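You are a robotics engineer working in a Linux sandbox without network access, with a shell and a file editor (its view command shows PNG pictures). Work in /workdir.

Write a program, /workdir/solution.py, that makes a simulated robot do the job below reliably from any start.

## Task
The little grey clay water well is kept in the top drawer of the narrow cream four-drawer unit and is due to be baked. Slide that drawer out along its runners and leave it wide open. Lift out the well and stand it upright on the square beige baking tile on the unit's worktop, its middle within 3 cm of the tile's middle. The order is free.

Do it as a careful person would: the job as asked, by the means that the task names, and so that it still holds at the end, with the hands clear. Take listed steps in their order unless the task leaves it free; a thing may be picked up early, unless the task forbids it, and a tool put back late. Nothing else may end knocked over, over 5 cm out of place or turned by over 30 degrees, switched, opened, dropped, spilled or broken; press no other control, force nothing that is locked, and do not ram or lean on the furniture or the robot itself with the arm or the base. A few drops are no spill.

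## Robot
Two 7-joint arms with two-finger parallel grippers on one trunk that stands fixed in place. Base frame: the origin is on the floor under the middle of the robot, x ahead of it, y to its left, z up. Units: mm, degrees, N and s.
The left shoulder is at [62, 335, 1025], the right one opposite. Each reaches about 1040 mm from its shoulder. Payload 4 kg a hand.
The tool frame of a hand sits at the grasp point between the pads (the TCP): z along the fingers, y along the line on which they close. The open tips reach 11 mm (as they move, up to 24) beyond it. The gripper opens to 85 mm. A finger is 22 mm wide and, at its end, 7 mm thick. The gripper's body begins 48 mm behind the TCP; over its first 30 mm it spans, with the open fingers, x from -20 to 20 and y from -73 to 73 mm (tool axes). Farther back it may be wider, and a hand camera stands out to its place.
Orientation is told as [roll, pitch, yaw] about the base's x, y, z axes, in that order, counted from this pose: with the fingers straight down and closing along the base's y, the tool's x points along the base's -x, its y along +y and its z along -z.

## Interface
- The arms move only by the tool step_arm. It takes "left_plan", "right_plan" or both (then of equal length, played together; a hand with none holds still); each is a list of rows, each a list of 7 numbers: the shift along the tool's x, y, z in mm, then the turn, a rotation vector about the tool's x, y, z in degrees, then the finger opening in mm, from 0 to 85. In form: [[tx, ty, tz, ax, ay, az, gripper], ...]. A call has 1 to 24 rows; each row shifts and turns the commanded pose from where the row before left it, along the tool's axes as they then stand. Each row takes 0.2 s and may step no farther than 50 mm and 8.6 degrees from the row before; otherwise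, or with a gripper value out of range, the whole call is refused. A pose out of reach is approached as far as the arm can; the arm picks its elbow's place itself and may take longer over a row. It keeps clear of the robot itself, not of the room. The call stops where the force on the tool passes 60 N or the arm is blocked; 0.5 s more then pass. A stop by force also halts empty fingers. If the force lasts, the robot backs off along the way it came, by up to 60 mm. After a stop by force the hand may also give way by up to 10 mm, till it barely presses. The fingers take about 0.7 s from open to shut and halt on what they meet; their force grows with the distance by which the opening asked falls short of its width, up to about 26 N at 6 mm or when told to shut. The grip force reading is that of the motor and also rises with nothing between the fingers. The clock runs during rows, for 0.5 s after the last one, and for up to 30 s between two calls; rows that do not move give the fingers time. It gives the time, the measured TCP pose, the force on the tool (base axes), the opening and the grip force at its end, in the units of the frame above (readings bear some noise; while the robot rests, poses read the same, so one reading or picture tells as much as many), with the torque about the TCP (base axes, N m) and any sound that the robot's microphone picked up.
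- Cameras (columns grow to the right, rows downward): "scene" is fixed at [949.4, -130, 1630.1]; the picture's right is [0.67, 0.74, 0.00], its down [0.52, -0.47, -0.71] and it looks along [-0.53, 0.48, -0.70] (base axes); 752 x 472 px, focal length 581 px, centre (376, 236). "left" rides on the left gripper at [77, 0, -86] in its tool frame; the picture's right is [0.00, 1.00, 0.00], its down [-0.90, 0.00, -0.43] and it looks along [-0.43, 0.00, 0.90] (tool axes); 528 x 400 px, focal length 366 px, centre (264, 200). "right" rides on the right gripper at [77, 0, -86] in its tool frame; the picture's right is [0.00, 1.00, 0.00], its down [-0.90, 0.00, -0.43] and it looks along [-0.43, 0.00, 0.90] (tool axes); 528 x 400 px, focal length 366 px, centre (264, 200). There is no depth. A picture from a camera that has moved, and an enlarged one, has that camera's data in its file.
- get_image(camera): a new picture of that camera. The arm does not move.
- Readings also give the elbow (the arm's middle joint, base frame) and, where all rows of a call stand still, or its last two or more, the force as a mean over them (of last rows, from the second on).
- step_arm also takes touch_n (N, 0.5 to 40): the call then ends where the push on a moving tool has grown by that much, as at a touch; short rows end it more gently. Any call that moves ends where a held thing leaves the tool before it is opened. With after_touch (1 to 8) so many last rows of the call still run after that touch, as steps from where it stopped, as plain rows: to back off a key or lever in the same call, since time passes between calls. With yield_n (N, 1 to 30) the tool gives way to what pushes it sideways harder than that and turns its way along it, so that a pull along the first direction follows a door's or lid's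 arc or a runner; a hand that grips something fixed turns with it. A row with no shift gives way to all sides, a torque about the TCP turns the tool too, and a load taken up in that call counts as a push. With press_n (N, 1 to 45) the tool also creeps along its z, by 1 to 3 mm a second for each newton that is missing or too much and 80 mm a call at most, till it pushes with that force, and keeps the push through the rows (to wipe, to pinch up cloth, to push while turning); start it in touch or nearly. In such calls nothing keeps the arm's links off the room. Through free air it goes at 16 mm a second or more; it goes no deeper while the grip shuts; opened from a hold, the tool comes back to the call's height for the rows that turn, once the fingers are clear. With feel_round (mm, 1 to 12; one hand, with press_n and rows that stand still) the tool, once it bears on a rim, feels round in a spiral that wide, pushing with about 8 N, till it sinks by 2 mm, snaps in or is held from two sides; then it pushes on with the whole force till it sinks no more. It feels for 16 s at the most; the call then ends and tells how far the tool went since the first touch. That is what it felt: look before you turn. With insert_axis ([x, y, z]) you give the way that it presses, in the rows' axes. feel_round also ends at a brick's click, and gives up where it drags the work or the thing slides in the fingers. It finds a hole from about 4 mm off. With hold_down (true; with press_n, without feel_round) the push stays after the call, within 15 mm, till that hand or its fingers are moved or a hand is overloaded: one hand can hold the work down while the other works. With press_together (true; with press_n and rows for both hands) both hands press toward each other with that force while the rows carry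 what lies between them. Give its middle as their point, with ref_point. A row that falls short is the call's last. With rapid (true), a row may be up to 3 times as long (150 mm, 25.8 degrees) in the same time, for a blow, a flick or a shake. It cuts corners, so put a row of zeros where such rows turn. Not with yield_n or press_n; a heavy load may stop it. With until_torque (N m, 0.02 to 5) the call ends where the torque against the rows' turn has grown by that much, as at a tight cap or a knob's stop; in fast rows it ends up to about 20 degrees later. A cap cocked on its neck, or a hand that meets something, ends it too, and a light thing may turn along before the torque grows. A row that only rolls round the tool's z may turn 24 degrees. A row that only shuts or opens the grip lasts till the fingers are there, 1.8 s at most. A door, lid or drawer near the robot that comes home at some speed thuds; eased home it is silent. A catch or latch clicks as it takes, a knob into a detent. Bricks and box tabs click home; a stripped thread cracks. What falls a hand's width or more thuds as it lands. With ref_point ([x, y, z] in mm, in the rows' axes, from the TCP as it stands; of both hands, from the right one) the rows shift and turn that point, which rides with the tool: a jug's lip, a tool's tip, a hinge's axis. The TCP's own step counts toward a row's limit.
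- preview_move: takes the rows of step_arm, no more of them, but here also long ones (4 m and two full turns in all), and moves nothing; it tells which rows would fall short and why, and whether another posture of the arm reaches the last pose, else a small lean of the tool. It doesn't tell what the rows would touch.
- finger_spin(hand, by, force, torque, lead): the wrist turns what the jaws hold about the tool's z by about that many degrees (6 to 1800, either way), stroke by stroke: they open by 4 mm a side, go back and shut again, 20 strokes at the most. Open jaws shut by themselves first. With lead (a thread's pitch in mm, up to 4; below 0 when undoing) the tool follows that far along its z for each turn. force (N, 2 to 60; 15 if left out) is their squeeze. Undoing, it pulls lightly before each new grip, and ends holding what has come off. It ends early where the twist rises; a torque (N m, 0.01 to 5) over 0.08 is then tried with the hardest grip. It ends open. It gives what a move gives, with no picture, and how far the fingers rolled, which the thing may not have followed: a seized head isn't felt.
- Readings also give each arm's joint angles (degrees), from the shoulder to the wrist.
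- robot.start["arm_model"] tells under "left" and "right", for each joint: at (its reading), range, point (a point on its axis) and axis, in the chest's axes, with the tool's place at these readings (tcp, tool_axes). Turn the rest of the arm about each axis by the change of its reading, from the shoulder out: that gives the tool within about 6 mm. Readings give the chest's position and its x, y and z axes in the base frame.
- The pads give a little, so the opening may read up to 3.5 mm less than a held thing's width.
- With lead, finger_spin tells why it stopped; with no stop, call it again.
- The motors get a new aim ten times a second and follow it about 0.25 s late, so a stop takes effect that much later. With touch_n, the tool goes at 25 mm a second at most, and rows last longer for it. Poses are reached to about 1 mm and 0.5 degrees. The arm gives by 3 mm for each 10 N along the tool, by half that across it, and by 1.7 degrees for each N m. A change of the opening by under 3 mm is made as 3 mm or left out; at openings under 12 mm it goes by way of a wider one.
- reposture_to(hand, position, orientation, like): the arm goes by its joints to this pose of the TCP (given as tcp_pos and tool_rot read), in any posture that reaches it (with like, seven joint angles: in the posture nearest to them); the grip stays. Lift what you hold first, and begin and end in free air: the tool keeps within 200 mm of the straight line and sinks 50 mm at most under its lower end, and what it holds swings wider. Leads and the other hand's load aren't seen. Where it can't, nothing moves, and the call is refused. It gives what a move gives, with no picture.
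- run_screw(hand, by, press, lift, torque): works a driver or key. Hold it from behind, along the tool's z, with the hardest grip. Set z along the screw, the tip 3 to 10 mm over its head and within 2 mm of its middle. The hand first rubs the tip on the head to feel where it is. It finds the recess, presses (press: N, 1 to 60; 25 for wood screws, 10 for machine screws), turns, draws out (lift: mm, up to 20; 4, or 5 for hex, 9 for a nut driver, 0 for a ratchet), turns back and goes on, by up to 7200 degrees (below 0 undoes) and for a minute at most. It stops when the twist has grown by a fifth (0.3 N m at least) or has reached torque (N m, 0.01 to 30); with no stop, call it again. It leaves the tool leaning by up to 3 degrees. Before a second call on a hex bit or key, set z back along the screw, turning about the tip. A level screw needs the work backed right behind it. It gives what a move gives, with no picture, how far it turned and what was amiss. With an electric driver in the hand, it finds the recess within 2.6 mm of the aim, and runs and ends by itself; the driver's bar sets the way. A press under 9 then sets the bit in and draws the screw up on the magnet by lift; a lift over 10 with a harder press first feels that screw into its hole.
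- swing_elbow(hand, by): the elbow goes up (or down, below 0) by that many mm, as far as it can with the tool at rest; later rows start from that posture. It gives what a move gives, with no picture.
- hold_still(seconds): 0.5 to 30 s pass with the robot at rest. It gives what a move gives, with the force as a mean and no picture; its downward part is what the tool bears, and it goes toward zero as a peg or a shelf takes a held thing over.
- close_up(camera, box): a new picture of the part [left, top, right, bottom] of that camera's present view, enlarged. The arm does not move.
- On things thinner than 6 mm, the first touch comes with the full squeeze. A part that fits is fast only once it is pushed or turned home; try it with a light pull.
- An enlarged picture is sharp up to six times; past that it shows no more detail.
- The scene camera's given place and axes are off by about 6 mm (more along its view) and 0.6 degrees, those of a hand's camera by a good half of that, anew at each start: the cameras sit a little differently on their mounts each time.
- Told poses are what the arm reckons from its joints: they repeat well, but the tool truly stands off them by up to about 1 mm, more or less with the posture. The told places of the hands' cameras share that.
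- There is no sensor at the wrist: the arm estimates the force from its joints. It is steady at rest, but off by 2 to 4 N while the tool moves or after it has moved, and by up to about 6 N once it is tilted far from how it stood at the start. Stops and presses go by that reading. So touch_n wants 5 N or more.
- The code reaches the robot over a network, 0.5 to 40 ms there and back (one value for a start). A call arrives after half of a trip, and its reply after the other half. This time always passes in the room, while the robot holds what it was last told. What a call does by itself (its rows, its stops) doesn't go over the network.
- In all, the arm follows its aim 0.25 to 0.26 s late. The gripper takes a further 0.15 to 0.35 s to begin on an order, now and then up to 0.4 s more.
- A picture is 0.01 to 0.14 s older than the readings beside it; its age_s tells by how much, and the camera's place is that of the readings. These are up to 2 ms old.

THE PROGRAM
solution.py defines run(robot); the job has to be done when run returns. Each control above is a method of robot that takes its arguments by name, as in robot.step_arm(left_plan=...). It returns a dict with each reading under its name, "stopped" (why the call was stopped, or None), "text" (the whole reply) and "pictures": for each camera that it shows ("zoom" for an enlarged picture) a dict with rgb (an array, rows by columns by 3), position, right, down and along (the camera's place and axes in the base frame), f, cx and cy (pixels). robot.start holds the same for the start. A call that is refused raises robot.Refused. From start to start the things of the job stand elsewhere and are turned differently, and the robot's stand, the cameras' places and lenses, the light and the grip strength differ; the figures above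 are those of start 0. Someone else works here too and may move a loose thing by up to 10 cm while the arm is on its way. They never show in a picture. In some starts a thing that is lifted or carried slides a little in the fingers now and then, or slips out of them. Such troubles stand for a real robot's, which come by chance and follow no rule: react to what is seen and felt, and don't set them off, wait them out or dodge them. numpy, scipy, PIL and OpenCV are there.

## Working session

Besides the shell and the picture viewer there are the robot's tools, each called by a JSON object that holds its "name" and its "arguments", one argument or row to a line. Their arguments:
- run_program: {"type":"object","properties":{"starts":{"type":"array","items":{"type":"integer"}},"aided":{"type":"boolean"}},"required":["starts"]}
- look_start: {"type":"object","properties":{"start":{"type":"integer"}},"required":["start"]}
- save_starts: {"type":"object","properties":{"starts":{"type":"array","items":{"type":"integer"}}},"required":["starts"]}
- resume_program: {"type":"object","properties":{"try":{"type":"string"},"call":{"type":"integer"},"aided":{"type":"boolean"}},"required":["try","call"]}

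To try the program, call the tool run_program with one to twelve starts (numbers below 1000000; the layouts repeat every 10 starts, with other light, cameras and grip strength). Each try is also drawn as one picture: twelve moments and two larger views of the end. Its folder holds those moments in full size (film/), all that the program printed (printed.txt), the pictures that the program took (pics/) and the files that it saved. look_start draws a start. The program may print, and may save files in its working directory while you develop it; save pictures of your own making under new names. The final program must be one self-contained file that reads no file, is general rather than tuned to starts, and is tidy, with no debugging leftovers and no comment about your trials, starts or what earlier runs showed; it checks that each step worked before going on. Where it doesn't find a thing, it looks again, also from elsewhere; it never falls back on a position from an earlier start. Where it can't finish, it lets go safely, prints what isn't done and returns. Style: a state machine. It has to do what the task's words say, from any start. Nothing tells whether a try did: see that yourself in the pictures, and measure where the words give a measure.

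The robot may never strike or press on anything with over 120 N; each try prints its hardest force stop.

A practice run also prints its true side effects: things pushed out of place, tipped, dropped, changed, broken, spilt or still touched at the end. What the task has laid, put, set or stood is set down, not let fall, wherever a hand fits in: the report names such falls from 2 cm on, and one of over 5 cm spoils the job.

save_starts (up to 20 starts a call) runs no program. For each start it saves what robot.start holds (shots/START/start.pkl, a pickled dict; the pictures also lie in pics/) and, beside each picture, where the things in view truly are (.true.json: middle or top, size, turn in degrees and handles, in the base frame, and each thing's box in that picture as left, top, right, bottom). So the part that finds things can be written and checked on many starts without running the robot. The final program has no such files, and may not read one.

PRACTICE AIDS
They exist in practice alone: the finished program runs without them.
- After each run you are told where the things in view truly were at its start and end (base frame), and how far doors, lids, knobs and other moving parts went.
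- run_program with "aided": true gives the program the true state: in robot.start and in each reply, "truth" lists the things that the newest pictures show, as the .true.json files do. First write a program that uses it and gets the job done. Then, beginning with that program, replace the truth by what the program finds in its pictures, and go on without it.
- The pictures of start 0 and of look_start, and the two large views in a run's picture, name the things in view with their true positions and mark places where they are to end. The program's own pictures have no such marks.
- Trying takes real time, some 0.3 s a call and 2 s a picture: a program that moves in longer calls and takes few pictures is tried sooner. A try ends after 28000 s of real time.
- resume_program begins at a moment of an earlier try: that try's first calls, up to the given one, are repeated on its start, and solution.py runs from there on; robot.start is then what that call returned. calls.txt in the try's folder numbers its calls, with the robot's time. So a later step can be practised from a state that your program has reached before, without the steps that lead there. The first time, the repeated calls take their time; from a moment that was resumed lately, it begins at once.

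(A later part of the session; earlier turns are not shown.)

{"name": "run_program", "arguments": {
  "starts": [5404,6515,4393,20110,20221,20332,20446,20557,20668,20779,20884,20995],
  "aided": false
}}

```text
start 5404: the program ran to its end; ended at 105 s after 59 calls; force stops 0; side effects: none; picture: runs/019_start5404/film.png
truly, at the start (base frame, mm): top drawer middle [749.0, 375.0, 748.0], slid to 0.0 (shut 0.0, open 445.0); baking tile top [795.0, 471.0, 876.0], turned -45.0 degrees; clay oven temperature dial middle [547.0, 432.0, 1062.0], turned to 0.0 degrees (shut 0.0, open 270.0); clay oven timer dial middle [547.0, 432.0, 964.0], turned to 0.0 degrees (shut 0.0, open 270.0); clay oven door middle [402.0, 598.0, 1013.0], turned to -0.0 degrees (shut 0.0, open 88.0); trivet middle [682.0, 308.0, 879.0], turned -45.0 degrees; baking tile middle [795.0, 471.0, 873.0], turned -42.0 degrees; sheeter crank middle [694.0, -167.0, 881.0], turned to 0.0 degrees (shut 0.0, open 360.0)
truly, at the end (base frame, mm): top drawer middle [437.0, 63.0, 748.0], slid to 441.9 (shut 0.0, open 445.0); clay water well middle [802.0, 471.0, 901.0], turned -48.0 degrees; baking tile top [795.0, 471.0, 876.0], turned -45.0 degrees; clay oven temperature dial middle [547.0, 432.0, 1062.0], turned to 0.0 degrees (shut 0.0, open 270.0); clay oven door middle [402.0, 598.0, 1013.0], turned to -0.0 degrees (shut 0.0, open 88.0); clay oven timer dial middle [547.0, 432.0, 964.0], turned to 0.0 degrees (shut 0.0, open 270.0); trivet middle [682.0, 308.0, 879.0], turned -45.0 degrees
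truly, parts that move: top drawer slides from 0 (shut) to 445 (open) mm: 0 at the start, 0 to 441.9 on the way, 441.9 at the end; clay oven temperature dial turns from 0 (shut) to 270 (open) degrees: 0 at the start, 0 to 0 on the way, 0 at the end; clay oven timer dial turns from 0 (shut) to 270 (open) degrees: 0 at the start, 0 to 0 on the way, 0 at the end; clay oven door turns from 0 (shut) to 88 (open) degrees: -0 at the start, -0 to -0 on the way, -0 at the end; sheeter crank turns from 0 (shut) to 360 (open) degrees: 0 at the start, 0 to 0 on the way, 0 at the end; rear roller turns from 0 (shut) to 360 (open) degrees: 0 at the start, 0 to 0 on the way, 0 at the end; second drawer slides from 0 (shut) to 445 (open) mm: 0 at the start, 0 to 0 on the way, 0 at the end; third drawer slides from 0 (shut) to 445 (open) mm: 0 at the start, 0 to 0 on the way, 0 at the end
The drawer is out by 442 mm.
The well stands 5 mm from the tile's middle.

start 6515: the program ran to its end; ended at 130 s after 69 calls; force stops 0; side effects: none; picture: runs/019_start6515/film.png
truly, at the start (base frame, mm): top drawer middle [895.0, 185.0, 748.0], slid to 0.0 (shut 0.0, open 445.0); baking tile top [995.0, 220.0, 876.0], turned -90.0 degrees; sheeter crank middle [472.0, -159.0, 881.0], turned to 0.0 degrees (shut 0.0, open 360.0); clay oven temperature dial middle [793.0, 368.0, 1062.0], turned to 0.0 degrees (shut 0.0, open 270.0); rear roller middle [507.0, -200.0, 865.0], turned to 0.0 degrees (shut 0.0, open 360.0); clay oven timer dial middle [793.0, 368.0, 964.0], turned to 0.0 degrees (shut 0.0, open 270.0); thickness dial middle [490.0, -276.0, 857.0], turned to 0.0 degrees (shut 0.0, open 90.0); trivet middle [800.0, 185.0, 879.0], turned -90.0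 degrees
truly, at the end (base frame, mm): top drawer middle [452.0, 185.0, 748.0], slid to 443.2 (shut 0.0, open 445.0); clay water well middle [1000.0, 220.0, 901.0], turned 73.0 degrees; baking tile top [995.0, 220.0, 876.0], turned -90.0 degrees; thickness dial middle [490.0, -276.0, 857.0], turned to 0.0 degrees (shut 0.0, open 90.0); clay oven temperature dial middle [793.0, 368.0, 1062.0], turned to 0.0 degrees (shut 0.0, open 270.0); rear roller middle [507.0, -200.0, 865.0], turned to 0.0 degrees (shut 0.0, open 360.0); sheeter crank middle [472.0, -159.0, 881.0], turned to 0.0 degrees (shut 0.0, open 360.0); sanding block middle [515.0, -390.0, 771.0], turned -78.0 degrees
truly, parts that move: top drawer slides from 0 (shut) to 445 (open) mm: 0 at the start, 0 to 443.2 on the way, 443.2 at the end; sheeter crank turns from 0 (shut) to 360 (open) degrees: 0 at the start, 0 to 0 on the way, 0 at the end; clay oven temperature dial turns from 0 (shut) to 270 (open) degrees: 0 at the start, 0 to 0 on the way, 0 at the end; rear roller turns from 0 (shut) to 360 (open) degrees: 0 at the start, 0 to 0 on the way, 0 at the end; clay oven timer dial turns from 0 (shut) to 270 (open) degrees: 0 at the start, 0 to 0 on the way, 0 at the end; thickness dial turns from 0 (shut) to 90 (open) degrees: 0 at the start, 0 to 0 on the way, 0 at the end; clay oven door turns from 0 (shut) to 88 (open) degrees: -0 at the start, -0 to -0 on the way, -0 at the end; second drawer slides from 0 (shut) to 445 (open) mm: 0 at the start, 0 to 0 on the way, 0 at the end
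The drawer is out by 443 mm.
The well stands 5 mm from the tile's middle.

start 4393: the program ran to its end; ended at 128 s after 70 calls; force stops 0; side effects: none; picture: runs/019_start4393/film.png
truly, at the start (base frame, mm): top drawer middle [785.0, 552.0, 748.0], slid to 0.0 (shut 0.0, open 445.0); baking tile top [831.0, 647.0, 876.0], turned -45.0 degrees; clay oven temperature dial middle [583.0, 609.0, 1062.0], turned to 0.0 degrees (shut 0.0, open 270.0); clay oven timer dial middle [583.0, 609.0, 964.0], turned to 0.0 degrees (shut 0.0, open 270.0); clay oven door middle [437.0, 775.0, 1013.0], turned to -0.0 degrees (shut 0.0, open 88.0); sheeter crank middle [729.0, 9.0, 881.0], turned to 0.0 degrees (shut 0.0, open 360.0); trivet middle [718.0, 484.0, 879.0], turned -45.0 degrees
truly, at the end (base frame, mm): top drawer middle [470.0, 237.0, 748.0], slid to 445.0 (shut 0.0, open 445.0); clay water well middle [830.0, 646.0, 901.0], turned 140.0 degrees; baking tile top [831.0, 647.0, 876.0], turned -45.0 degrees; clay oven temperature dial middle [583.0, 609.0, 1062.0], turned to 0.0 degrees (shut 0.0, open 270.0); clay oven timer dial middle [583.0, 609.0, 964.0], turned to 0.0 degrees (shut 0.0, open 270.0); clay oven door middle [437.0, 775.0, 1013.0], turned to -0.0 degrees (shut 0.0, open 88.0); trivet middle [718.0, 484.0, 879.0], turned -45.0 degrees
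truly, parts that move: top drawer slides from 0 (shut) to 445 (open) mm: 0 at the start, 0 to 445 on the way, 445 at the end; clay oven temperature dial turns from 0 (shut) to 270 (open) degrees: 0 at the start, 0 to 0 on the way, 0 at the end; clay oven timer dial turns from 0 (shut) to 270 (open) degrees: 0 at the start, 0 to 0 on the way, 0 at the end; clay oven door turns from 0 (shut) to 88 (open) degrees: -0 at the start, -0 to -0 on the way, -0 at the end; sheeter crank turns from 0 (shut) to 360 (open) degrees: 0 at the start, 0 to 0 on the way, 0 at the end; second drawer slides from 0 (shut) to 445 (open) mm: 0 at the start, 0 to 0 on the way, 0 at the end; third drawer slides from 0 (shut) to 445 (open) mm: 0 at the start, 0 to 0 on the way, 0 at the end; dial turns from 0 (shut) to 355 (open) degrees: 0 at the start, 0 to 0 on the way, 0 at the end
The drawer is out by 444 mm.
The well stands 3 mm from the tile's middle.

start 20110: the program ran to its end; ended at 107 s after 58 calls; force stops 0; side effects: none; picture: runs/019_start20110/film.png
truly, at the start (base frame, mm): top drawer middle [714.0, 481.0, 748.0], slid to 0.0 (shut 0.0, open 445.0); baking tile top [760.0, 576.0, 876.0], turned -45.0 degrees; clay oven temperature dial middle [512.0, 538.0, 1062.0], turned to 0.0 degrees (shut 0.0, open 270.0); clay oven timer dial middle [512.0, 538.0, 964.0], turned to 0.0 degrees (shut 0.0, open 270.0); clay oven door middle [367.0, 704.0, 1013.0], turned to -0.0 degrees (shut 0.0, open 88.0); trivet middle [647.0, 414.0, 879.0], turned -45.0 degrees; sheeter crank middle [659.0, -61.0, 881.0], turned to 0.0 degrees (shut 0.0, open 360.0); baking tile middle [760.0, 576.0, 873.0], turned -42.0 degrees; rear roller middle [712.0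, -65.0, 865.0], turned to 0.0 degrees (shut 0.0, open 360.0)
truly, at the end (base frame, mm): top drawer middle [422.0, 188.0, 748.0], slid to 413.7 (shut 0.0, open 445.0); clay water well middle [757.0, 571.0, 901.0], turned -96.0 degrees; baking tile top [760.0, 576.0, 876.0], turned -45.0 degrees; clay oven temperature dial middle [512.0, 538.0, 1062.0], turned to 0.0 degrees (shut 0.0, open 270.0); clay oven timer dial middle [512.0, 538.0, 964.0], turned to 0.0 degrees (shut 0.0, open 270.0); clay oven door middle [367.0, 704.0, 1013.0], turned to -0.0 degrees (shut 0.0, open 88.0); trivet middle [647.0, 414.0, 879.0], turned -45.0 degrees
truly, parts that move: top drawer slides from 0 (shut) to 445 (open) mm: 0 at the start, 0 to 413.7 on the way, 413.7 at the end; clay oven temperature dial turns from 0 (shut) to 270 (open) degrees: 0 at the start, 0 to 0 on the way, 0 at the end; clay oven timer dial turns from 0 (shut) to 270 (open) degrees: 0 at the start, 0 to 0 on the way, 0 at the end; clay oven door turns from 0 (shut) to 88 (open) degrees: -0 at the start, -0 to -0 on the way, -0 at the end; sheeter crank turns from 0 (shut) to 360 (open) degrees: 0 at the start, 0 to 0 on the way, 0 at the end; rear roller turns from 0 (shut) to 360 (open) degrees: 0 at the start, 0 to 0 on the way, 0 at the end; second drawer slides from 0 (shut) to 445 (open) mm: 0 at the start, 0 to 0 on the way, 0 at the end; third drawer slides from 0 (shut) to 445 (open) mm: 0 at the start, 0 to 0 on the way, 0 at the end
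The drawer is out by 414 mm.
The well stands 3 mm from the tile's middle.

start 20221: the program ran to its end; ended at 177 s after 98 calls; force stops 0; side effects: none; picture: runs/019_start20221/film.png
truly, at the start (base frame, mm): top drawer middle [785.0, 411.0, 748.0], slid to 0.0 (shut 0.0, open 445.0); baking tile top [831.0, 506.0, 876.0], turned -45.0 degrees; clay oven temperature dial middle [583.0, 468.0, 1062.0], turned to 0.0 degrees (shut 0.0, open 270.0); clay oven timer dial middle [583.0, 468.0, 964.0], turned to 0.0 degrees (shut 0.0, open 270.0); clay oven door middle [437.0, 634.0, 1013.0], turned to -0.0 degrees (shut 0.0, open 88.0); trivet middle [718.0, 343.0, 879.0], turned -45.0 degrees; baking tile middle [831.0, 506.0, 873.0], turned -42.0 degrees; sheeter crank middle [729.0, -132.0, 881.0], turned to 0.0 degrees (shut 0.0, open 360.0)
truly, at the end (base frame, mm): top drawer middle [471.0, 97.0, 748.0], slid to 443.8 (shut 0.0, open 445.0); clay water well middle [830.0, 506.0, 901.0], turned -117.0 degrees; baking tile top [831.0, 506.0, 876.0], turned -45.0 degrees; clay oven temperature dial middle [583.0, 468.0, 1062.0], turned to 0.0 degrees (shut 0.0, open 270.0); clay oven door middle [437.0, 634.0, 1013.0], turned to -0.0 degrees (shut 0.0, open 88.0); clay oven timer dial middle [583.0, 468.0, 964.0], turned to 0.0 degrees (shut 0.0, open 270.0)
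truly, parts that move: top drawer slides from 0 (shut) to 445 (open) mm: 0 at the start, 0 to 443.8 on the way, 443.8 at the end; clay oven temperature dial turns from 0 (shut) to 270 (open) degrees: 0 at the start, 0 to 0 on the way, 0 at the end; clay oven timer dial turns from 0 (shut) to 270 (open) degrees: 0 at the start, 0 to 0 on the way, 0 at the end; clay oven door turns from 0 (shut) to 88 (open) degrees: -0 at the start, -0 to -0 on the way, -0 at the end; sheeter crank turns from 0 (shut) to 360 (open) degrees: 0 at the start, 0 to 0 on the way, 0 at the end; rear roller turns from 0 (shut) to 360 (open) degrees: 0 at the start, 0 to 0 on the way, 0 at the end; second drawer slides from 0 (shut) to 445 (open) mm: 0 at the start, 0 to 0 on the way, 0 at the end; third drawer slides from 0 (shut) to 445 (open) mm: 0 at the start, 0 to 0 on the way, 0 at the end
The drawer is out by 443 mm.
The well stands 2 mm from the tile's middle.

start 20332: the program ran to its end; ended at 127 s after 68 calls; force stops 0; side effects: none; picture: runs/019_start20332/film.png
truly, at the start (base frame, mm): top drawer middle [895.0, -15.0, 748.0], slid to 0.0 (shut 0.0, open 445.0); baking tile top [995.0, 20.0, 876.0], turned -90.0 degrees; sheeter crank middle [472.0, -359.0, 881.0], turned to 0.0 degrees (shut 0.0, open 360.0); clay oven temperature dial middle [793.0, 168.0, 1062.0], turned to 0.0 degrees (shut 0.0, open 270.0); rear roller middle [507.0, -400.0, 865.0], turned to 0.0 degrees (shut 0.0, open 360.0); clay oven timer dial middle [793.0, 168.0, 964.0], turned to 0.0 degrees (shut 0.0, open 270.0)
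truly, at the end (base frame, mm): top drawer middle [452.0, -15.0, 748.0], slid to 443.2 (shut 0.0, open 445.0); clay water well middle [997.0, 16.0, 901.0], turned 80.0 degrees; baking tile top [995.0, 20.0, 876.0], turned -90.0 degrees; sheeter crank middle [472.0, -359.0, 881.0], turned to 0.0 degrees (shut 0.0, open 360.0); rear roller middle [507.0, -400.0, 865.0], turned to 0.0 degrees (shut 0.0, open 360.0); thickness dial middle [490.0, -476.0, 857.0], turned to 0.0 degrees (shut 0.0, open 90.0); clay oven door middle [807.0, 389.0, 1013.0], turned to -0.0 degrees (shut 0.0, open 88.0)
truly, parts that move: top drawer slides from 0 (shut) to 445 (open) mm: 0 at the start, 0 to 443.2 on the way, 443.2 at the end; sheeter crank turns from 0 (shut) to 360 (open) degrees: 0 at the start, 0 to 0 on the way, 0 at the end; clay oven temperature dial turns from 0 (shut) to 270 (open) degrees: 0 at the start, 0 to 0 on the way, 0 at the end; rear roller turns from 0 (shut) to 360 (open) degrees: 0 at the start, 0 to 0 on the way, 0 at the end; clay oven timer dial turns from 0 (shut) to 270 (open) degrees: 0 at the start, 0 to 0 on the way, 0 at the end; kitchen scale tare button slides from 0 (shut) to 2 (open) mm: -0 at the start, -0 to -0 on the way, -0 at the end; clay oven door turns from 0 (shut) to 88 (open) degrees: -0 at the start, -0 to -0 on the way, -0 at the end; second drawer slides from 0 (shut) to 445 (open) mm: 0 at the start, 0 to 0 on the way, 0 at the end
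The drawer is out by 443 mm.
The well stands 6 mm from the tile's middle.

start 20446: the program ran to its end; ended at 121 s after 67 calls; force stops 0; side effects: none; picture: runs/019_start20446/film.png
truly, at the start (base frame, mm): top drawer middle [845.0, 135.0, 748.0], slid to 0.0 (shut 0.0, open 445.0); baking tile top [945.0, 170.0, 876.0], turned -90.0 degrees; sheeter crank middle [422.0, -209.0, 881.0], turned to 0.0 degrees (shut 0.0, open 360.0); rear roller middle [457.0, -250.0, 865.0], turned to 0.0 degrees (shut 0.0, open 360.0); clay oven temperature dial middle [743.0, 318.0, 1062.0], turned to 0.0 degrees (shut 0.0, open 270.0); clay oven timer dial middle [743.0, 318.0, 964.0], turned to 0.0 degrees (shut 0.0, open 270.0); trivet middle [750.0, 135.0, 879.0], turned -90.0 degrees; clay oven door middle [757.0, 539.0, 1013.0], turned to -0.0 degrees (shut 0.0, open 88.0); kitchen scale tare button middle [614.0, -355.0, 779.0], slid to -0.0 (shut 0.0, open 2.0); kitchen scale middle [700.0, -300.0, 769.0], turned -90.0 degrees
truly, at the end (base frame, mm): top drawer middle [425.0, 135.0, 748.0], slid to 420.1 (shut 0.0, open 445.0); clay water well middle [947.0, 168.0, 901.0], turned -71.0 degrees; baking tile top [945.0, 170.0, 876.0], turned -90.0 degrees; thickness dial middle [440.0, -326.0, 857.0], turned to 0.0 degrees (shut 0.0, open 90.0); rear roller middle [457.0, -250.0, 865.0], turned to 0.0 degrees (shut 0.0, open 360.0); clay oven temperature dial middle [743.0, 318.0, 1062.0], turned to 0.0 degrees (shut 0.0, open 270.0); sheeter crank middle [422.0, -209.0, 881.0], turned to 0.0 degrees (shut 0.0, open 360.0); clay oven door middle [757.0, 539.0, 1013.0], turned to -0.0 degrees (shut 0.0, open 88.0); sanding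 block middle [465.0, -440.0, 771.0], turned -78.0 degrees; clay oven timer dial middle [743.0, 318.0, 964.0], turned to 0.0 degrees (shut 0.0, open 270.0)
truly, parts that move: top drawer slides from 0 (shut) to 445 (open) mm: 0 at the start, 0 to 420.1 on the way, 420.1 at the end; sheeter crank turns from 0 (shut) to 360 (open) degrees: 0 at the start, 0 to 0 on the way, 0 at the end; rear roller turns from 0 (shut) to 360 (open) degrees: 0 at the start, 0 to 0 on the way, 0 at the end; clay oven temperature dial turns from 0 (shut) to 270 (open) degrees: 0 at the start, 0 to 0 on the way, 0 at the end; clay oven timer dial turns from 0 (shut) to 270 (open) degrees: 0 at the start, 0 to 0 on the way, 0 at the end; clay oven door turns from 0 (shut) to 88 (open) degrees: -0 at the start, -0 to -0 on the way, -0 at the end; kitchen scale tare button slides from 0 (shut) to 2 (open) mm: -0 at the start, -0 to -0 on the way, -0 at the end; second drawer slides from 0 (shut) to 445 (open) mm: 0 at the start, 0 to 0 on the way, 0 at the end
The drawer is out by 419 mm.
The well stands 2 mm from the tile's middle.

start 20557: the program ran to its end; ended at 118 s after 67 calls; force stops 0; side effects: none; picture: runs/019_start20557/film.png
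truly, at the start (base frame, mm): top drawer middle [945.0, 135.0, 748.0], slid to 0.0 (shut 0.0, open 445.0); baking tile top [1045.0, 170.0, 876.0], turned -90.0 degrees; sheeter crank middle [522.0, -209.0, 881.0], turned to 0.0 degrees (shut 0.0, open 360.0); rear roller middle [557.0, -250.0, 865.0], turned to 0.0 degrees (shut 0.0, open 360.0); clay oven temperature dial middle [843.0, 319.0, 1062.0], turned to 0.0 degrees (shut 0.0, open 270.0); clay oven timer dial middle [843.0, 319.0, 964.0], turned to 0.0 degrees (shut 0.0, open 270.0); clay oven door middle [857.0, 539.0, 1013.0], turned to -0.0 degrees (shut 0.0, open 88.0)
truly, at the end (base frame, mm): top drawer middle [502.0, 135.0, 748.0], slid to 443.5 (shut 0.0, open 445.0); clay water well middle [1048.0, 167.0, 901.0], turned -36.0 degrees; baking tile top [1045.0, 170.0, 876.0], turned -90.0 degrees; sheeter crank middle [522.0, -209.0, 881.0], turned to 0.0 degrees (shut 0.0, open 360.0); rear roller middle [557.0, -250.0, 865.0], turned to 0.0 degrees (shut 0.0, open 360.0)
truly, parts that move: top drawer slides from 0 (shut) to 445 (open) mm: 0 at the start, 0 to 443.5 on the way, 443.5 at the end; sheeter crank turns from 0 (shut) to 360 (open) degrees: 0 at the start, 0 to 0 on the way, 0 at the end; rear roller turns from 0 (shut) to 360 (open) degrees: 0 at the start, 0 to 0 on the way, 0 at the end; clay oven temperature dial turns from 0 (shut) to 270 (open) degrees: 0 at the start, 0 to 0 on the way, 0 at the end; clay oven timer dial turns from 0 (shut) to 270 (open) degrees: 0 at the start, 0 to 0 on the way, 0 at the end; clay oven door turns from 0 (shut) to 88 (open) degrees: -0 at the start, -0 to -0 on the way, -0 at the end; second drawer slides from 0 (shut) to 445 (open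) mm: 0 at the start, 0 to 0 on the way, 0 at the end; third drawer slides from 0 (shut) to 445 (open) mm: 0 at the start, 0 to 0 on the way, 0 at the end
The drawer is out by 445 mm.
The well stands 1 mm from the tile's middle.

start 20668: the program ran to its end; ended at 119 s after 64 calls; force stops 0; side effects: none; picture: runs/019_start20668/film.png
truly, at the start (base frame, mm): top drawer middle [895.0, -115.0, 748.0], slid to 0.0 (shut 0.0, open 445.0); baking tile top [995.0, -80.0, 876.0], turned -90.0 degrees; sheeter crank middle [472.0, -459.0, 881.0], turned to 0.0 degrees (shut 0.0, open 360.0); rear roller middle [507.0, -500.0, 865.0], turned to 0.0 degrees (shut 0.0, open 360.0); clay oven temperature dial middle [793.0, 68.0, 1062.0], turned to 0.0 degrees (shut 0.0, open 270.0); clay oven timer dial middle [793.0, 68.0, 964.0], turned to 0.0 degrees (shut 0.0, open 270.0); clay oven door middle [807.0, 289.0, 1013.0], turned to -0.0 degrees (shut 0.0, open 88.0); trivet middle [800.0, -115.0, 879.0], turned -90.0 degrees
truly, at the end (base frame, mm): top drawer middle [453.0, -115.0, 748.0], slid to 442.2 (shut 0.0, open 445.0); clay water well middle [998.0, -84.0, 901.0], turned 14.0 degrees; baking tile top [995.0, -80.0, 876.0], turned -90.0 degrees; sheeter crank middle [472.0, -459.0, 881.0], turned to 0.0 degrees (shut 0.0, open 360.0); rear roller middle [507.0, -500.0, 865.0], turned to 0.0 degrees (shut 0.0, open 360.0); thickness dial middle [490.0, -576.0, 857.0], turned to 0.0 degrees (shut 0.0, open 90.0)
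truly, parts that move: top drawer slides from 0 (shut) to 445 (open) mm: 0 at the start, 0 to 442.2 on the way, 442.2 at the end; sheeter crank turns from 0 (shut) to 360 (open) degrees: 0 at the start, 0 to 0 on the way, 0 at the end; rear roller turns from 0 (shut) to 360 (open) degrees: 0 at the start, 0 to 0 on the way, 0 at the end; clay oven temperature dial turns from 0 (shut) to 270 (open) degrees: 0 at the start, 0 to 0 on the way, 0 at the end; clay oven timer dial turns from 0 (shut) to 270 (open) degrees: 0 at the start, 0 to 0 on the way, 0 at the end; clay oven door turns from 0 (shut) to 88 (open) degrees: -0 at the start, -0 to -0 on the way, -0 at the end; kitchen scale tare button slides from 0 (shut) to 2 (open) mm: -0 at the start, -0 to -0 on the way, -0 at the end; second drawer slides from 0 (shut) to 445 (open) mm: 0 at the start, 0 to 0 on the way, 0 at the end
The drawer is out by 443 mm.
The well stands 5 mm from the tile's middle.

start 20779: the program ran to its end; ended at 106 s after 60 calls; force stops 0; side effects: none; picture: runs/019_start20779/film.png
truly, at the start (base frame, mm): top drawer middle [785.0, 481.0, 748.0], slid to 0.0 (shut 0.0, open 445.0); baking tile top [831.0, 577.0, 876.0], turned -45.0 degrees; clay oven temperature dial middle [583.0, 538.0, 1062.0], turned to 0.0 degrees (shut 0.0, open 270.0); clay oven door middle [437.0, 704.0, 1013.0], turned to -0.0 degrees (shut 0.0, open 88.0); clay oven timer dial middle [583.0, 538.0, 964.0], turned to 0.0 degrees (shut 0.0, open 270.0); sheeter crank middle [729.0, -61.0, 881.0], turned to 0.0 degrees (shut 0.0, open 360.0); trivet middle [718.0, 414.0, 879.0], turned -45.0 degrees
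truly, at the end (base frame, mm): top drawer middle [471.0, 167.0, 748.0], slid to 444.2 (shut 0.0, open 445.0); clay water well middle [834.0, 575.0, 901.0], turned 44.0 degrees; baking tile top [831.0, 577.0, 876.0], turned -45.0 degrees; clay oven temperature dial middle [583.0, 538.0, 1062.0], turned to 0.0 degrees (shut 0.0, open 270.0); clay oven timer dial middle [583.0, 538.0, 964.0], turned to 0.0 degrees (shut 0.0, open 270.0); clay oven door middle [437.0, 704.0, 1013.0], turned to -0.0 degrees (shut 0.0, open 88.0); trivet middle [718.0, 414.0, 879.0], turned -45.0 degrees
truly, parts that move: top drawer slides from 0 (shut) to 445 (open) mm: 0 at the start, 0 to 444.2 on the way, 444.2 at the end; clay oven temperature dial turns from 0 (shut) to 270 (open) degrees: 0 at the start, 0 to 0 on the way, 0 at the end; clay oven door turns from 0 (shut) to 88 (open) degrees: -0 at the start, -0 to -0 on the way, -0 at the end; clay oven timer dial turns from 0 (shut) to 270 (open) degrees: 0 at the start, 0 to 0 on the way, 0 at the end; sheeter crank turns from 0 (shut) to 360 (open) degrees: 0 at the start, 0 to 0 on the way, 0 at the end; second drawer slides from 0 (shut) to 445 (open) mm: 0 at the start, 0 to 0 on the way, 0 at the end; third drawer slides from 0 (shut) to 445 (open) mm: 0 at the start, 0 to 0 on the way, 0 at the end; dial turns from 0 (shut) to 355 (open) degrees: 0 at the start, 0 to 0 on the way, 0 at the end
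The drawer is out by 444 mm.
The well stands 4 mm from the tile's middle.

start 20884: the program ran to its end; ended at 112 s after 61 calls; force stops 0; side effects: none; picture: runs/019_start20884/film.png
truly, at the start (base frame, mm): top drawer middle [749.0, 375.0, 748.0], slid to 0.0 (shut 0.0, open 445.0); baking tile top [795.0, 471.0, 876.0], turned -45.0 degrees; clay oven temperature dial middle [547.0, 432.0, 1062.0], turned to 0.0 degrees (shut 0.0, open 270.0); clay oven door middle [402.0, 598.0, 1013.0], turned to -0.0 degrees (shut 0.0, open 88.0); clay oven timer dial middle [547.0, 432.0, 964.0], turned to 0.0 degrees (shut 0.0, open 270.0); trivet middle [682.0, 308.0, 879.0], turned -45.0 degrees; sheeter crank middle [694.0, -167.0, 881.0], turned to 0.0 degrees (shut 0.0, open 360.0); baking tile middle [795.0, 471.0, 873.0], turned -42.0 degrees
truly, at the end (base frame, mm): top drawer middle [435.0, 60.0, 748.0], slid to 445.0 (shut 0.0, open 445.0); clay water well middle [797.0, 465.0, 901.0], turned -48.0 degrees; baking tile top [795.0, 471.0, 876.0], turned -45.0 degrees; clay oven temperature dial middle [547.0, 432.0, 1062.0], turned to 0.0 degrees (shut 0.0, open 270.0); clay oven door middle [402.0, 598.0, 1013.0], turned to -0.0 degrees (shut 0.0, open 88.0); clay oven timer dial middle [547.0, 432.0, 964.0], turned to 0.0 degrees (shut 0.0, open 270.0); trivet middle [682.0, 308.0, 879.0], turned -45.0 degrees
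truly, parts that move: top drawer slides from 0 (shut) to 445 (open) mm: 0 at the start, 0 to 445 on the way, 445 at the end; clay oven temperature dial turns from 0 (shut) to 270 (open) degrees: 0 at the start, 0 to 0 on the way, 0 at the end; clay oven door turns from 0 (shut) to 88 (open) degrees: -0 at the start, -0 to -0 on the way, -0 at the end; clay oven timer dial turns from 0 (shut) to 270 (open) degrees: 0 at the start, 0 to 0 on the way, 0 at the end; sheeter crank turns from 0 (shut) to 360 (open) degrees: 0 at the start, 0 to 0 on the way, 0 at the end; rear roller turns from 0 (shut) to 360 (open) degrees: 0 at the start, 0 to 0 on the way, 0 at the end; thickness dial turns from 0 (shut) to 90 (open) degrees: 0 at the start, 0 to 0 on the way, 0 at the end; second drawer slides from 0 (shut) to 445 (open) mm: 0 at the start, 0 to 0 on the way, 0 at the end
The drawer is out by 444 mm.
The well stands 4 mm from the tile's middle.

start 20995: the program ran to its end; ended at 23 s after 4 calls; force stops 0; side effects: none; picture: runs/019_start20995/film.png
truly, at the start (base frame, mm): top drawer middle [895.0, 185.0, 748.0], slid to 0.0 (shut 0.0, open 445.0); baking tile top [995.0, 220.0, 876.0], turned -90.0 degrees; sheeter crank middle [472.0, -159.0, 881.0], turned to 0.0 degrees (shut 0.0, open 360.0); rear roller middle [507.0, -200.0, 865.0], turned to 0.0 degrees (shut 0.0, open 360.0); thickness dial middle [490.0, -276.0, 857.0], turned to 0.0 degrees (shut 0.0, open 90.0); clay oven temperature dial middle [793.0, 368.0, 1062.0], turned to 0.0 degrees (shut 0.0, open 270.0)
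truly, at the end (base frame, mm): top drawer middle [895.0, 185.0, 748.0], slid to 0.0 (shut 0.0, open 445.0); baking tile top [995.0, 220.0, 876.0], turned -90.0 degrees; thickness dial middle [490.0, -276.0, 857.0], turned to 0.0 degrees (shut 0.0, open 90.0); rear roller middle [507.0, -200.0, 865.0], turned to 0.0 degrees (shut 0.0, open 360.0); sheeter crank middle [472.0, -159.0, 881.0], turned to 0.0 degrees (shut 0.0, open 360.0); clay oven temperature dial middle [793.0, 368.0, 1062.0], turned to 0.0 degrees (shut 0.0, open 270.0); sanding block middle [515.0, -390.0, 771.0], turned -78.0 degrees
truly, parts that move: top drawer slides from 0 (shut) to 445 (open) mm: 0 at the start, 0 to 0 on the way, 0 at the end; sheeter crank turns from 0 (shut) to 360 (open) degrees: 0 at the start, 0 to 0 on the way, 0 at the end; rear roller turns from 0 (shut) to 360 (open) degrees: 0 at the start, 0 to 0 on the way, 0 at the end; thickness dial turns from 0 (shut) to 90 (open) degrees: 0 at the start, 0 to 0 on the way, 0 at the end; clay oven temperature dial turns from 0 (shut) to 270 (open) degrees: 0 at the start, 0 to 0 on the way, 0 at the end
While finding the handle: the left arm has no free way.
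While finding the handle: the left arm has no free way.
While finding the handle: the left arm has no free way.
While finding the handle: the left arm has no free way.
While finding the handle: the left arm has no free way.
While finding the handle: the left arm has no free way.
While finding the handle: the left arm has no free way.
While finding the handle: the left arm has no free way.
While finding the handle: the left arm has no free way.
While finding the handle: the left arm has no free way.
While letting go: the left arm has no free way.
Not done: the drawer is not wide open.
Not done: the well is not seen standing on the middle of the tile.
```

```bash
cd /workdir/dev && cat p60_job.py
```

```text
# ---------------------------------------------------------------- the job

class State(Enum):
    LOCATE_UNIT = "finding the drawer unit"
    LOCATE_HANDLE = "finding the handle"
    GRIP_HANDLE = "gripping the handle"
    PULL = "pulling the drawer"
    LOCATE_TILE = "finding the tile"
    LOCATE_WELL = "finding the well"
    PLAN = "choosing a grasp"
    REACH = "reaching for the well"
    GRASP = "grasping the well"
    CARRY = "carrying the well"
    AIM = "aiming at the tile"
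    SET_DOWN = "setting the well down"
    STAND_BACK = "standing back"
    DONE = "done"


MOST_VISITS, MOST_SETBACKS = 14, 10
WIDE_OPEN = 0.85 * DRAWER_TRAVEL
CLOSE_ENOUGH = 18.0  # of the 30 mm that the well may stand off the tile's middle
ALL_ROUND = range(0, 360, 30)


class Job:
    """The state machine. Each state is the method of that name, and returns the next state."""

    def __init__(self, robot):
        self.rig = Rig(robot)
        self.room = Room((5000.0, 0.0), 0.0)  # out of everything's way until the unit is found
        self.planner = Planner(self.rig.arms, self.room)
        self.start_pictures = robot.start["pictures"]
        self.visits = Counter()
        self.unit_found = self.drawer_out = self.holding = False
        self.hand = HANDS[0]  # the one at work
        self.working_at = None  # "handle" or "well" while that hand is not in free air
        self.pull_plan = self.transfer = self.well = self.last_place = None

    def run(self):
        state, setbacks = State.LOCATE_UNIT, 0
        while state is not State.DONE and self.visits[state] < MOST_VISITS and setbacks < MOST_SETBACKS:
            self.visits[state] += 1
            try:
                state = getattr(self, state.name.lower())()
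            except Setback as setback:
                print(f"While {state.value}: {setback}.")
                setbacks += 1
                state = self.recover()
        if state is not State.DONE:
            self.let_go()
        self.report()

    def first_open_step(self):
        if not self.unit_found:
            return State.LOCATE_UNIT
        if not self.drawer_out:
            return State.LOCATE_HANDLE
        if self.room.tile is None:
            return State.LOCATE_TILE
        return State.LOCATE_WELL if self.well is None else State.PLAN

    # ------------------------------------------------------------ states

    def locate_unit(self):
        if self.visits[State.LOCATE_UNIT] == 1:
            views = [self.rig.view(camera, picture) for camera, picture in self.start_pictures.items()]
        else:
            towards = (0, 35, -35)[self.visits[State.LOCATE_UNIT] % 3]
            for hand in HANDS:
                self.travel(hand, self.planner.rest_posture(hand, 45, towards))
            views = [self.rig.view(camera) for camera in ("scene", *HANDS)]
        place, fit = find_unit(views)
        if fit < 0.6:
            raise Setback("the worktop's corner is not in the pictures")
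        self.room.origin[:2], self.room.yaw, self.unit_found = place[:2], place[2], True
        return self.first_open_step()

    def locate_handle(self):
        room = self.room
        plan = self.pull_plan = self.planner.pull(self.rig.joints())
        if plan is None:
            raise Setback("neither hand can reach the handle")
        self.put_to_work(plan.hand, plan.posture, FULL_OPENING)
        place, fit = find_handle(self.rig.view(plan.hand), room)
        in_position = fit >= 0.5
        if not in_position and self.go_and_face((-room.pulled, 0, HANDLE_Z), 300, (50, 62), (-30, 0, 30)):
            place, fit = find_handle(self.rig.view(self.hand), room)
        if fit < 0.45:
            self.unit_found = room.pulled > 0
            raise Setback("the handle is not where the worktop says")
        shift = np.linalg.norm(place[:2] - room.handle(room.pulled)[:2])
        in_position &= shift < 4 and abs(place[2] - room.yaw) < 1.5
        if room.pulled > 0:
            room.pulled = max(0.0, -room.to_unit([*place[:2], 0])[0])
        else:
            room.origin[:2], room.yaw = place[:2], place[2]
        return State.GRIP_HANDLE if in_position else State.LOCATE_HANDLE

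    def grip_handle(self):
        self.working_at = "handle"
        self.rig.opening[self.hand] = HANDLE_OPENING
        self.glide([self.on_handle(self.room.pulled, back=40)])
        self.glide([self.on_handle(self.room.pulled)], step=8, touch_n=10)
        if abs(self.rig.grip(self.hand, 0) - HANDLE_THICKNESS) > 4:
            raise Setback("the fingers did not shut on the bar")
        return State.PULL

    def pull(self):
        """Eases the drawer off its catch and draws it out, each stroke starting in line with where the bar is."""
        room, hand, goal = self.room, self.hand, self.pull_plan.distance

        def bar():
            position, rotation = self.rig.pose(hand)
            return room.to_unit(position + HANDLE_DEPTH * rotation[:, 2])

        aim, asked, stopped = self.on_handle(room.pulled), room.pulled, None
        stroke, step = 40, 5
        while asked < goal and not stopped:
            asked = min(goal, asked + stroke)
            position, rotation = self.on_handle(asked)
            _, sideways, height = bar()
            start, aim = aim, (position + room.left * sideways + UP * (height - HANDLE_Z), rotation)
            stopped = self.rig.glide(hand, [aim], step=step, start=start)
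            if self.rig.width(hand) < HANDLE_THICKNESS / 2:
                stopped = "the bar left the fingers"
            room.pulled = max(0.0, -bar()[0])
            stroke, step = 100, 12
        if stopped and room.pulled < goal - 20:
            raise Setback(stopped)
        self.withdraw()
        self.drawer_out = room.pulled > WIDE_OPEN or self.visits[State.PULL] >= 3
        return self.first_open_step()

    def locate_tile(self):
        def views():
            if self.visits[State.LOCATE_TILE] == 1:
                self.calibrate_scene_camera()
                yield self.rig.view("scene", self.start_pictures["scene"])
            yield self.rig.view("scene")
            for u in (300, 150, 450):
                if self.go_and_face((u, 0, WORKTOP_Z), 420, (38, 50, 62), ALL_ROUND):
                    yield self.rig.view(self.hand)

        for view in views():
            if self.see_tile(view):
                trivet, darkness = find_trivet(view, self.room)
                self.room.trivet = trivet if darkness > 0.4 else self.room.trivet
                return self.first_open_step()
        raise Setback("no tile is seen on the worktop")

    def locate_well(self):
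        """Looks where the well was last known to be, then over the whole drawer and the worktop."""
        room = self.room
        middle = (DRAWER_INSIDE - room.pulled) / 2 + 40
        lookouts = [((middle, 0, DRAWER_FLOOR_Z), 400, (18, 28), (-90, 90)),
                    ((middle, 0, DRAWER_FLOOR_Z), 400, (18, 28), (-120, -60, 60, 120)),
                    ((10, 0, DRAWER_FLOOR_Z), 320, (45, 55), (-30, 0, 30)),
                    ((150 - room.pulled, 0, DRAWER_FLOOR_Z), 320, (18, 28), ALL_ROUND),
                    ((120, 60, WORKTOP_Z), 400, (28, 38, 50), ALL_ROUND),
                    ((380, 0, WORKTOP_Z), 360, (50, 62), ALL_ROUND),
                    ((70, 260, WORKTOP_Z), 330, (18, 28, 38), ALL_ROUND)]
        if self.last_place is not None:
            lookouts.sort(key=lambda lookout: np.linalg.norm(room.to_base(lookout[0]) - self.last_place))
        if self.transfer is not None:  # the hand has just been at the well
            self.well = self.see_well(self.hand)
        for lookout in lookouts:
            if self.well is None and self.go_and_face(*lookout):
                self.well = self.see_well(self.hand)
        if self.well is None:
            raise Setback("the well is neither in the drawer nor on the worktop")
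        self.last_place = self.well.base
        return State.PLAN

    def plan(self):
        """Straight to the tile if there is room for it; else by way of a spare spot, for a better grasp."""
        if self.well_is_placed():
            return State.STAND_BACK
        well, joints, tile = self.well, self.rig.joints(), [self.room.tile_middle()]
        best = self.planner.transfer(well, tile, joints, LEAST_MARGIN)
        if best is None or (best.margin < 2 * LEAST_MARGIN and well.floor < WORKTOP_UNDER_Z):
            best = best or self.planner.transfer(well, tile, joints, 0.0)
            spots = [spot for spot in self.room.spare_spots()
                     if np.linalg.norm(spot - well.base) > 20 or not well.upright]
            staged = self.planner.transfer(well, spots, joints, -LEAST_MARGIN)
            if best is None or (staged is not None and staged.margin > best.margin + LEAST_MARGIN):
                best = staged
        self.transfer = best
        if best is None:
            self.planner.failed_grasps.clear()
            raise Setback("no hand can take the well where it is")
        return State.REACH

    def reach(self):
        """Goes in by stages and looks at each, following the well if it is a little off."""
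        grasp = self.transfer.grasp
        self.put_to_work(self.transfer.hand, self.transfer.posture, grasp.opening)
        for standoff in (HOVER, HOVER / 2 - 3, None):
            seen = self.see_well(self.hand)
            if seen is None and self.working_at and not grasp.blind:
                self.planner.failed_grasps.append(grasp)
                raise Setback("the well is not seen in front of the hand")
            if seen is not None:
                expected, self.well, self.last_place = self.well, seen, seen.base
                if not seen.is_like(expected):
                    self.withdraw()
                    return State.PLAN
                grasp.position = grasp.position + seen.base - expected.base
            if standoff is not None:
                way = [] if self.working_at else [self.room.out_from_under(*grasp.backed(standoff))]
                self.working_at = "well"
                self.glide(way + [grasp.backed(standoff)], step=15)
        return State.GRASP

    def grasp(self):
        grasp = self.transfer.grasp
        self.planner.failed_grasps.append(grasp)
        self.rig.glide(self.hand, [grasp.backed(0)], step=4, touch_n=8)
        if np.linalg.norm(self.rig.pose(self.hand)[0] - grasp.position) > 6:
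            raise Setback("the fingers met something on their way in")
        if abs(self.rig.grip(self.hand, 0) - 2 * RING_RADIUS) > 5:
            raise Setback("the fingers did not shut on the stone ring")
        self.planner.failed_grasps.pop()
        self.holding, self.well = True, None
        return State.CARRY

    def carry(self):
        way = carry_way(self.room, self.rig.pose(self.hand), self.transfer.end, self.transfer.grasp.base_in_tool)
        self.glide(way[:3], step=15)
        self.glide(way[3:-1], step=20)
        return State.AIM if self.transfer.spot[2] == TILE_Z else State.SET_DOWN

    def aim(self):
        """Looks for the tile under the held well, then from higher up and from the scene camera."""
        position, rotation = self.rig.pose(self.hand)
        seen = self.see_tile(self.rig.view(self.hand))
        if not seen:
            self.glide([(position + UP * 50 - 60 * rotation[:, 2], rotation)])
            seen = self.see_tile(self.rig.view(self.hand)) or self.see_tile(self.rig.view("scene"))
            self.glide([(position, rotation)])
        if not seen:
            self.room.tile = None
            return self.redirect()
        if np.linalg.norm(self.room.tile_middle() - self.transfer.spot) > 5 and self.visits[State.AIM] < 10:
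            return self.redirect()
        return State.SET_DOWN

    def set_down(self):
        """Lowers the well till it is felt to stand, lets go, draws back and looks at it."""
        position, rotation = self.transfer.end
        just_under = position - UP * 3.5, rotation
        self.rig.glide(self.hand, [just_under], step=2.5, touch_n=6)
        self.check_hold()
        if self.rig.pose(self.hand)[0][2] > position[2] + 10 and self.rig.width(self.hand) > RING_RADIUS:
            self.rig.glide(self.hand, [just_under], step=1.5, touch_n=8)
        self.rig.grip(self.hand, WIDE_OPENING)
        self.holding, self.last_place = False, self.transfer.spot
        self.withdraw()
        return self.first_open_step()

    def stand_back(self):
        """Parks the arm, and makes sure from the scene camera that nothing has moved since."""
        self.travel(self.hand, self.planner.parked[self.hand])
        view = self.rig.view("scene")
        tile, fit = find_tile(view, self.room)
        well = self.well_in("scene", view) if fit > 0.6 else None
        if well is not None and self.visits[State.STAND_BACK] < 3 and np.linalg.norm(well.base[:2] - tile[:2]) > 26:
            raise Setback("the well is off the tile's middle")
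        return State.DONE

    # ------------------------------------------------------------ setbacks and the end

    def recover(self):
        """Frees the hand, unless it still holds the well, and picks the state to go on from."""
        try:
            if self.holding:
                return self.redirect()
            self.well = None
            self.withdraw()
        except Setback as setback:
            print(f"While recovering: {setback}.")
        return State.CARRY if self.holding else self.first_open_step()

    def let_go(self):
        """Lowers a held well onto what is under it, and takes the hand away."""
        try:
            if self.holding:
                position, rotation = self.rig.pose(self.hand)
                base = position + rotation @ self.transfer.grasp.base_in_tool
                drop = base[2] - self.room.floor_under(base) + 6
                self.rig.glide(self.hand, [(position - UP * drop, rotation)], step=4, touch_n=6)
                self.holding = False
            self.withdraw()
            self.travel(self.hand, self.planner.parked[self.hand])
        except Setback as setback:
            print(f"While letting go: {setback}.")

    def report(self):
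        if self.room.pulled > WIDE_OPEN:
            print(f"The drawer is out by {self.room.pulled:.0f} mm.")
        else:
            print("Not done: the drawer is not wide open.")
        if self.well_is_placed():
            print(f"The well stands {self.well_offset():.0f} mm from the tile's middle.")
        else:
            print("Not done: the well is not seen standing on the middle of the tile.")

    # ------------------------------------------------------------ looking

    def calibrate_scene_camera(self):
        """Shifts the scene camera so that it sees the worktop where the hand has found the unit to be."""
        place, fit = find_unit([View(self.start_pictures["scene"])])
        middle = (WORKTOP_BACK / 2, 0, 0)
        error = self.room.to_base(middle) - Room(place, place[2]).to_base(middle)
        if fit > 0.5 and np.linalg.norm(error) < 70:
            self.rig.scene_error = error

    def see_tile(self, view):
        """Takes the tile's place from the picture if it shows; a new place needs more proof than the old one."""
        place, fit = find_tile(view, self.room)
        known = fit > 0.28 and self.room.tile is not None and np.linalg.norm(place[:2] - self.room.tile[:2]) < 25
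        if known or fit > 0.42:
            self.room.tile = place
        return known or fit > 0.42

    def see_well(self, hand):
        """Looks for the well with that hand's camera, and notes the tile and the drawer's walls where they show."""
        view = self.rig.view(hand)
        self.see_tile(view)
        if self.last_place is None:
            place, fit = find_drawer(view, self.room)
            if fit > 0.5:
                self.room.line_up(place)
        return self.well_in(hand, view)

    def well_in(self, camera, view):
        """The well in the picture, or None. Far spots are looked at enlarged."""
        finder = WellFinder(view, self.room)
        for pixel, floor in finder.seeds():
            pixels_a_mm = view.focal / np.linalg.norm(view.on_level(pixel, floor) - view.position)
            if pixels_a_mm > 1.7:
                return finder.find()
            well = WellFinder(self.rig.close_up(camera, view, pixel, 65 * pixels_a_mm), self.room).find()
            if well is not None:
                return well
        return None

    def well_offset(self):
        return float(np.linalg.norm(self.well.base[:2] - self.room.tile[:2]))

    def well_is_placed(self):
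        return (self.well is not None and self.room.tile is not None and self.well.upright
                and self.well_offset() < CLOSE_ENOUGH)

    def go_and_face(self, target, distance, tilts, bearings):
        """Brings a hand's camera to face a point of the unit's frame; False if no arm can."""
        options = self.planner.viewpoints(self.room.to_base(target), distance, tilts, bearings, self.rig.joints())
        for hand, posture in options[:3]:
            try:
                self.put_to_work(hand, posture, FULL_OPENING)
                return True
            except NoRoute:
                continue
        return False

    # ------------------------------------------------------------ moving

    def on_handle(self, pulled, back=0.0):
        return handle_pose(self.room, pulled, self.pull_plan.side, self.pull_plan.last_tilt, back)

    def glide(self, way, **options):
        stopped = self.rig.glide(self.hand, way, **options)
        if self.holding:
            self.check_hold()
        if stopped:
            raise Setback(stopped)

    def check_hold(self):
        if self.rig.width(self.hand) < 2.5:
            self.holding, self.last_place = False, self.rig.pose(self.hand)[0]
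            self.rig.call("hold_still", seconds=2)
            raise Setback("the well slipped out of the fingers")

    def redirect(self):
        """Sends the held well on to the tile as it now lies, or else to a spare spot."""
        q, tile = self.rig.joints()[self.hand], [] if self.room.tile is None else [self.room.tile_middle()]
        transfer = (self.planner.redirect(self.transfer, tile, q)
                    or self.planner.redirect(self.transfer, self.room.spare_spots(), q))
        if transfer is None:
            raise Setback("the hand can reach no place to stand the well")
        self.transfer = transfer
        return State.CARRY

    def withdraw(self):
        """Opens the hand just enough and takes it from the handle or the well into free air."""
        hand, working_at = self.hand, self.working_at
        if working_at == "handle":
            self.rig.grip(hand, HANDLE_RELEASE)
            self.glide(leave_handle(*self.rig.pose(hand)))
        elif working_at == "well":
            if self.rig.opening[hand] == 0:
                self.rig.grip(hand, self.transfer.grasp.opening)
            position, rotation = self.rig.pose(hand)
            distance = self.planner.retreat(hand, self.rig.joints()[hand], self.rig.opening[hand])
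            back = position - distance * rotation[:, 2], rotation
            self.glide([back] + way_up(self.room, back), step=15)
        self.working_at = None

    def travel(self, hand, posture):
        joints = self.rig.joints()
        if np.abs(joints[hand] - posture).max() < 0.3:
            return
        routes = (self.planner.route(hand, joints[hand], posture, self.rig.width(hand), joints[other_than(hand)], berth)
                  for berth in BERTHS)
        route = next(filter(None, routes), None)
        if route is None:
            raise NoRoute(f"the {hand} arm has no free way")
        for goal in route:
            self.rig.swing(hand, goal)

    def put_to_work(self, hand, posture, opening):
        """Parks the other arm and brings this one to the posture, with the fingers open so far."""
        self.withdraw()
        other, parked = other_than(hand), self.planner.parked
        if np.abs(self.rig.joints()[other] - parked[other]).max() > 8:
            try:
                self.travel(other, parked[other])
            except NoRoute:
                self.travel(hand, parked[hand])
                self.travel(other, parked[other])
        self.hand = hand
        if opening < self.rig.opening[hand]:
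            self.rig.grip(hand, opening)
        self.travel(hand, posture)
        if opening > self.rig.opening[hand]:
            self.rig.grip(hand, opening)


def run(robot):
    Job(robot).run()
```

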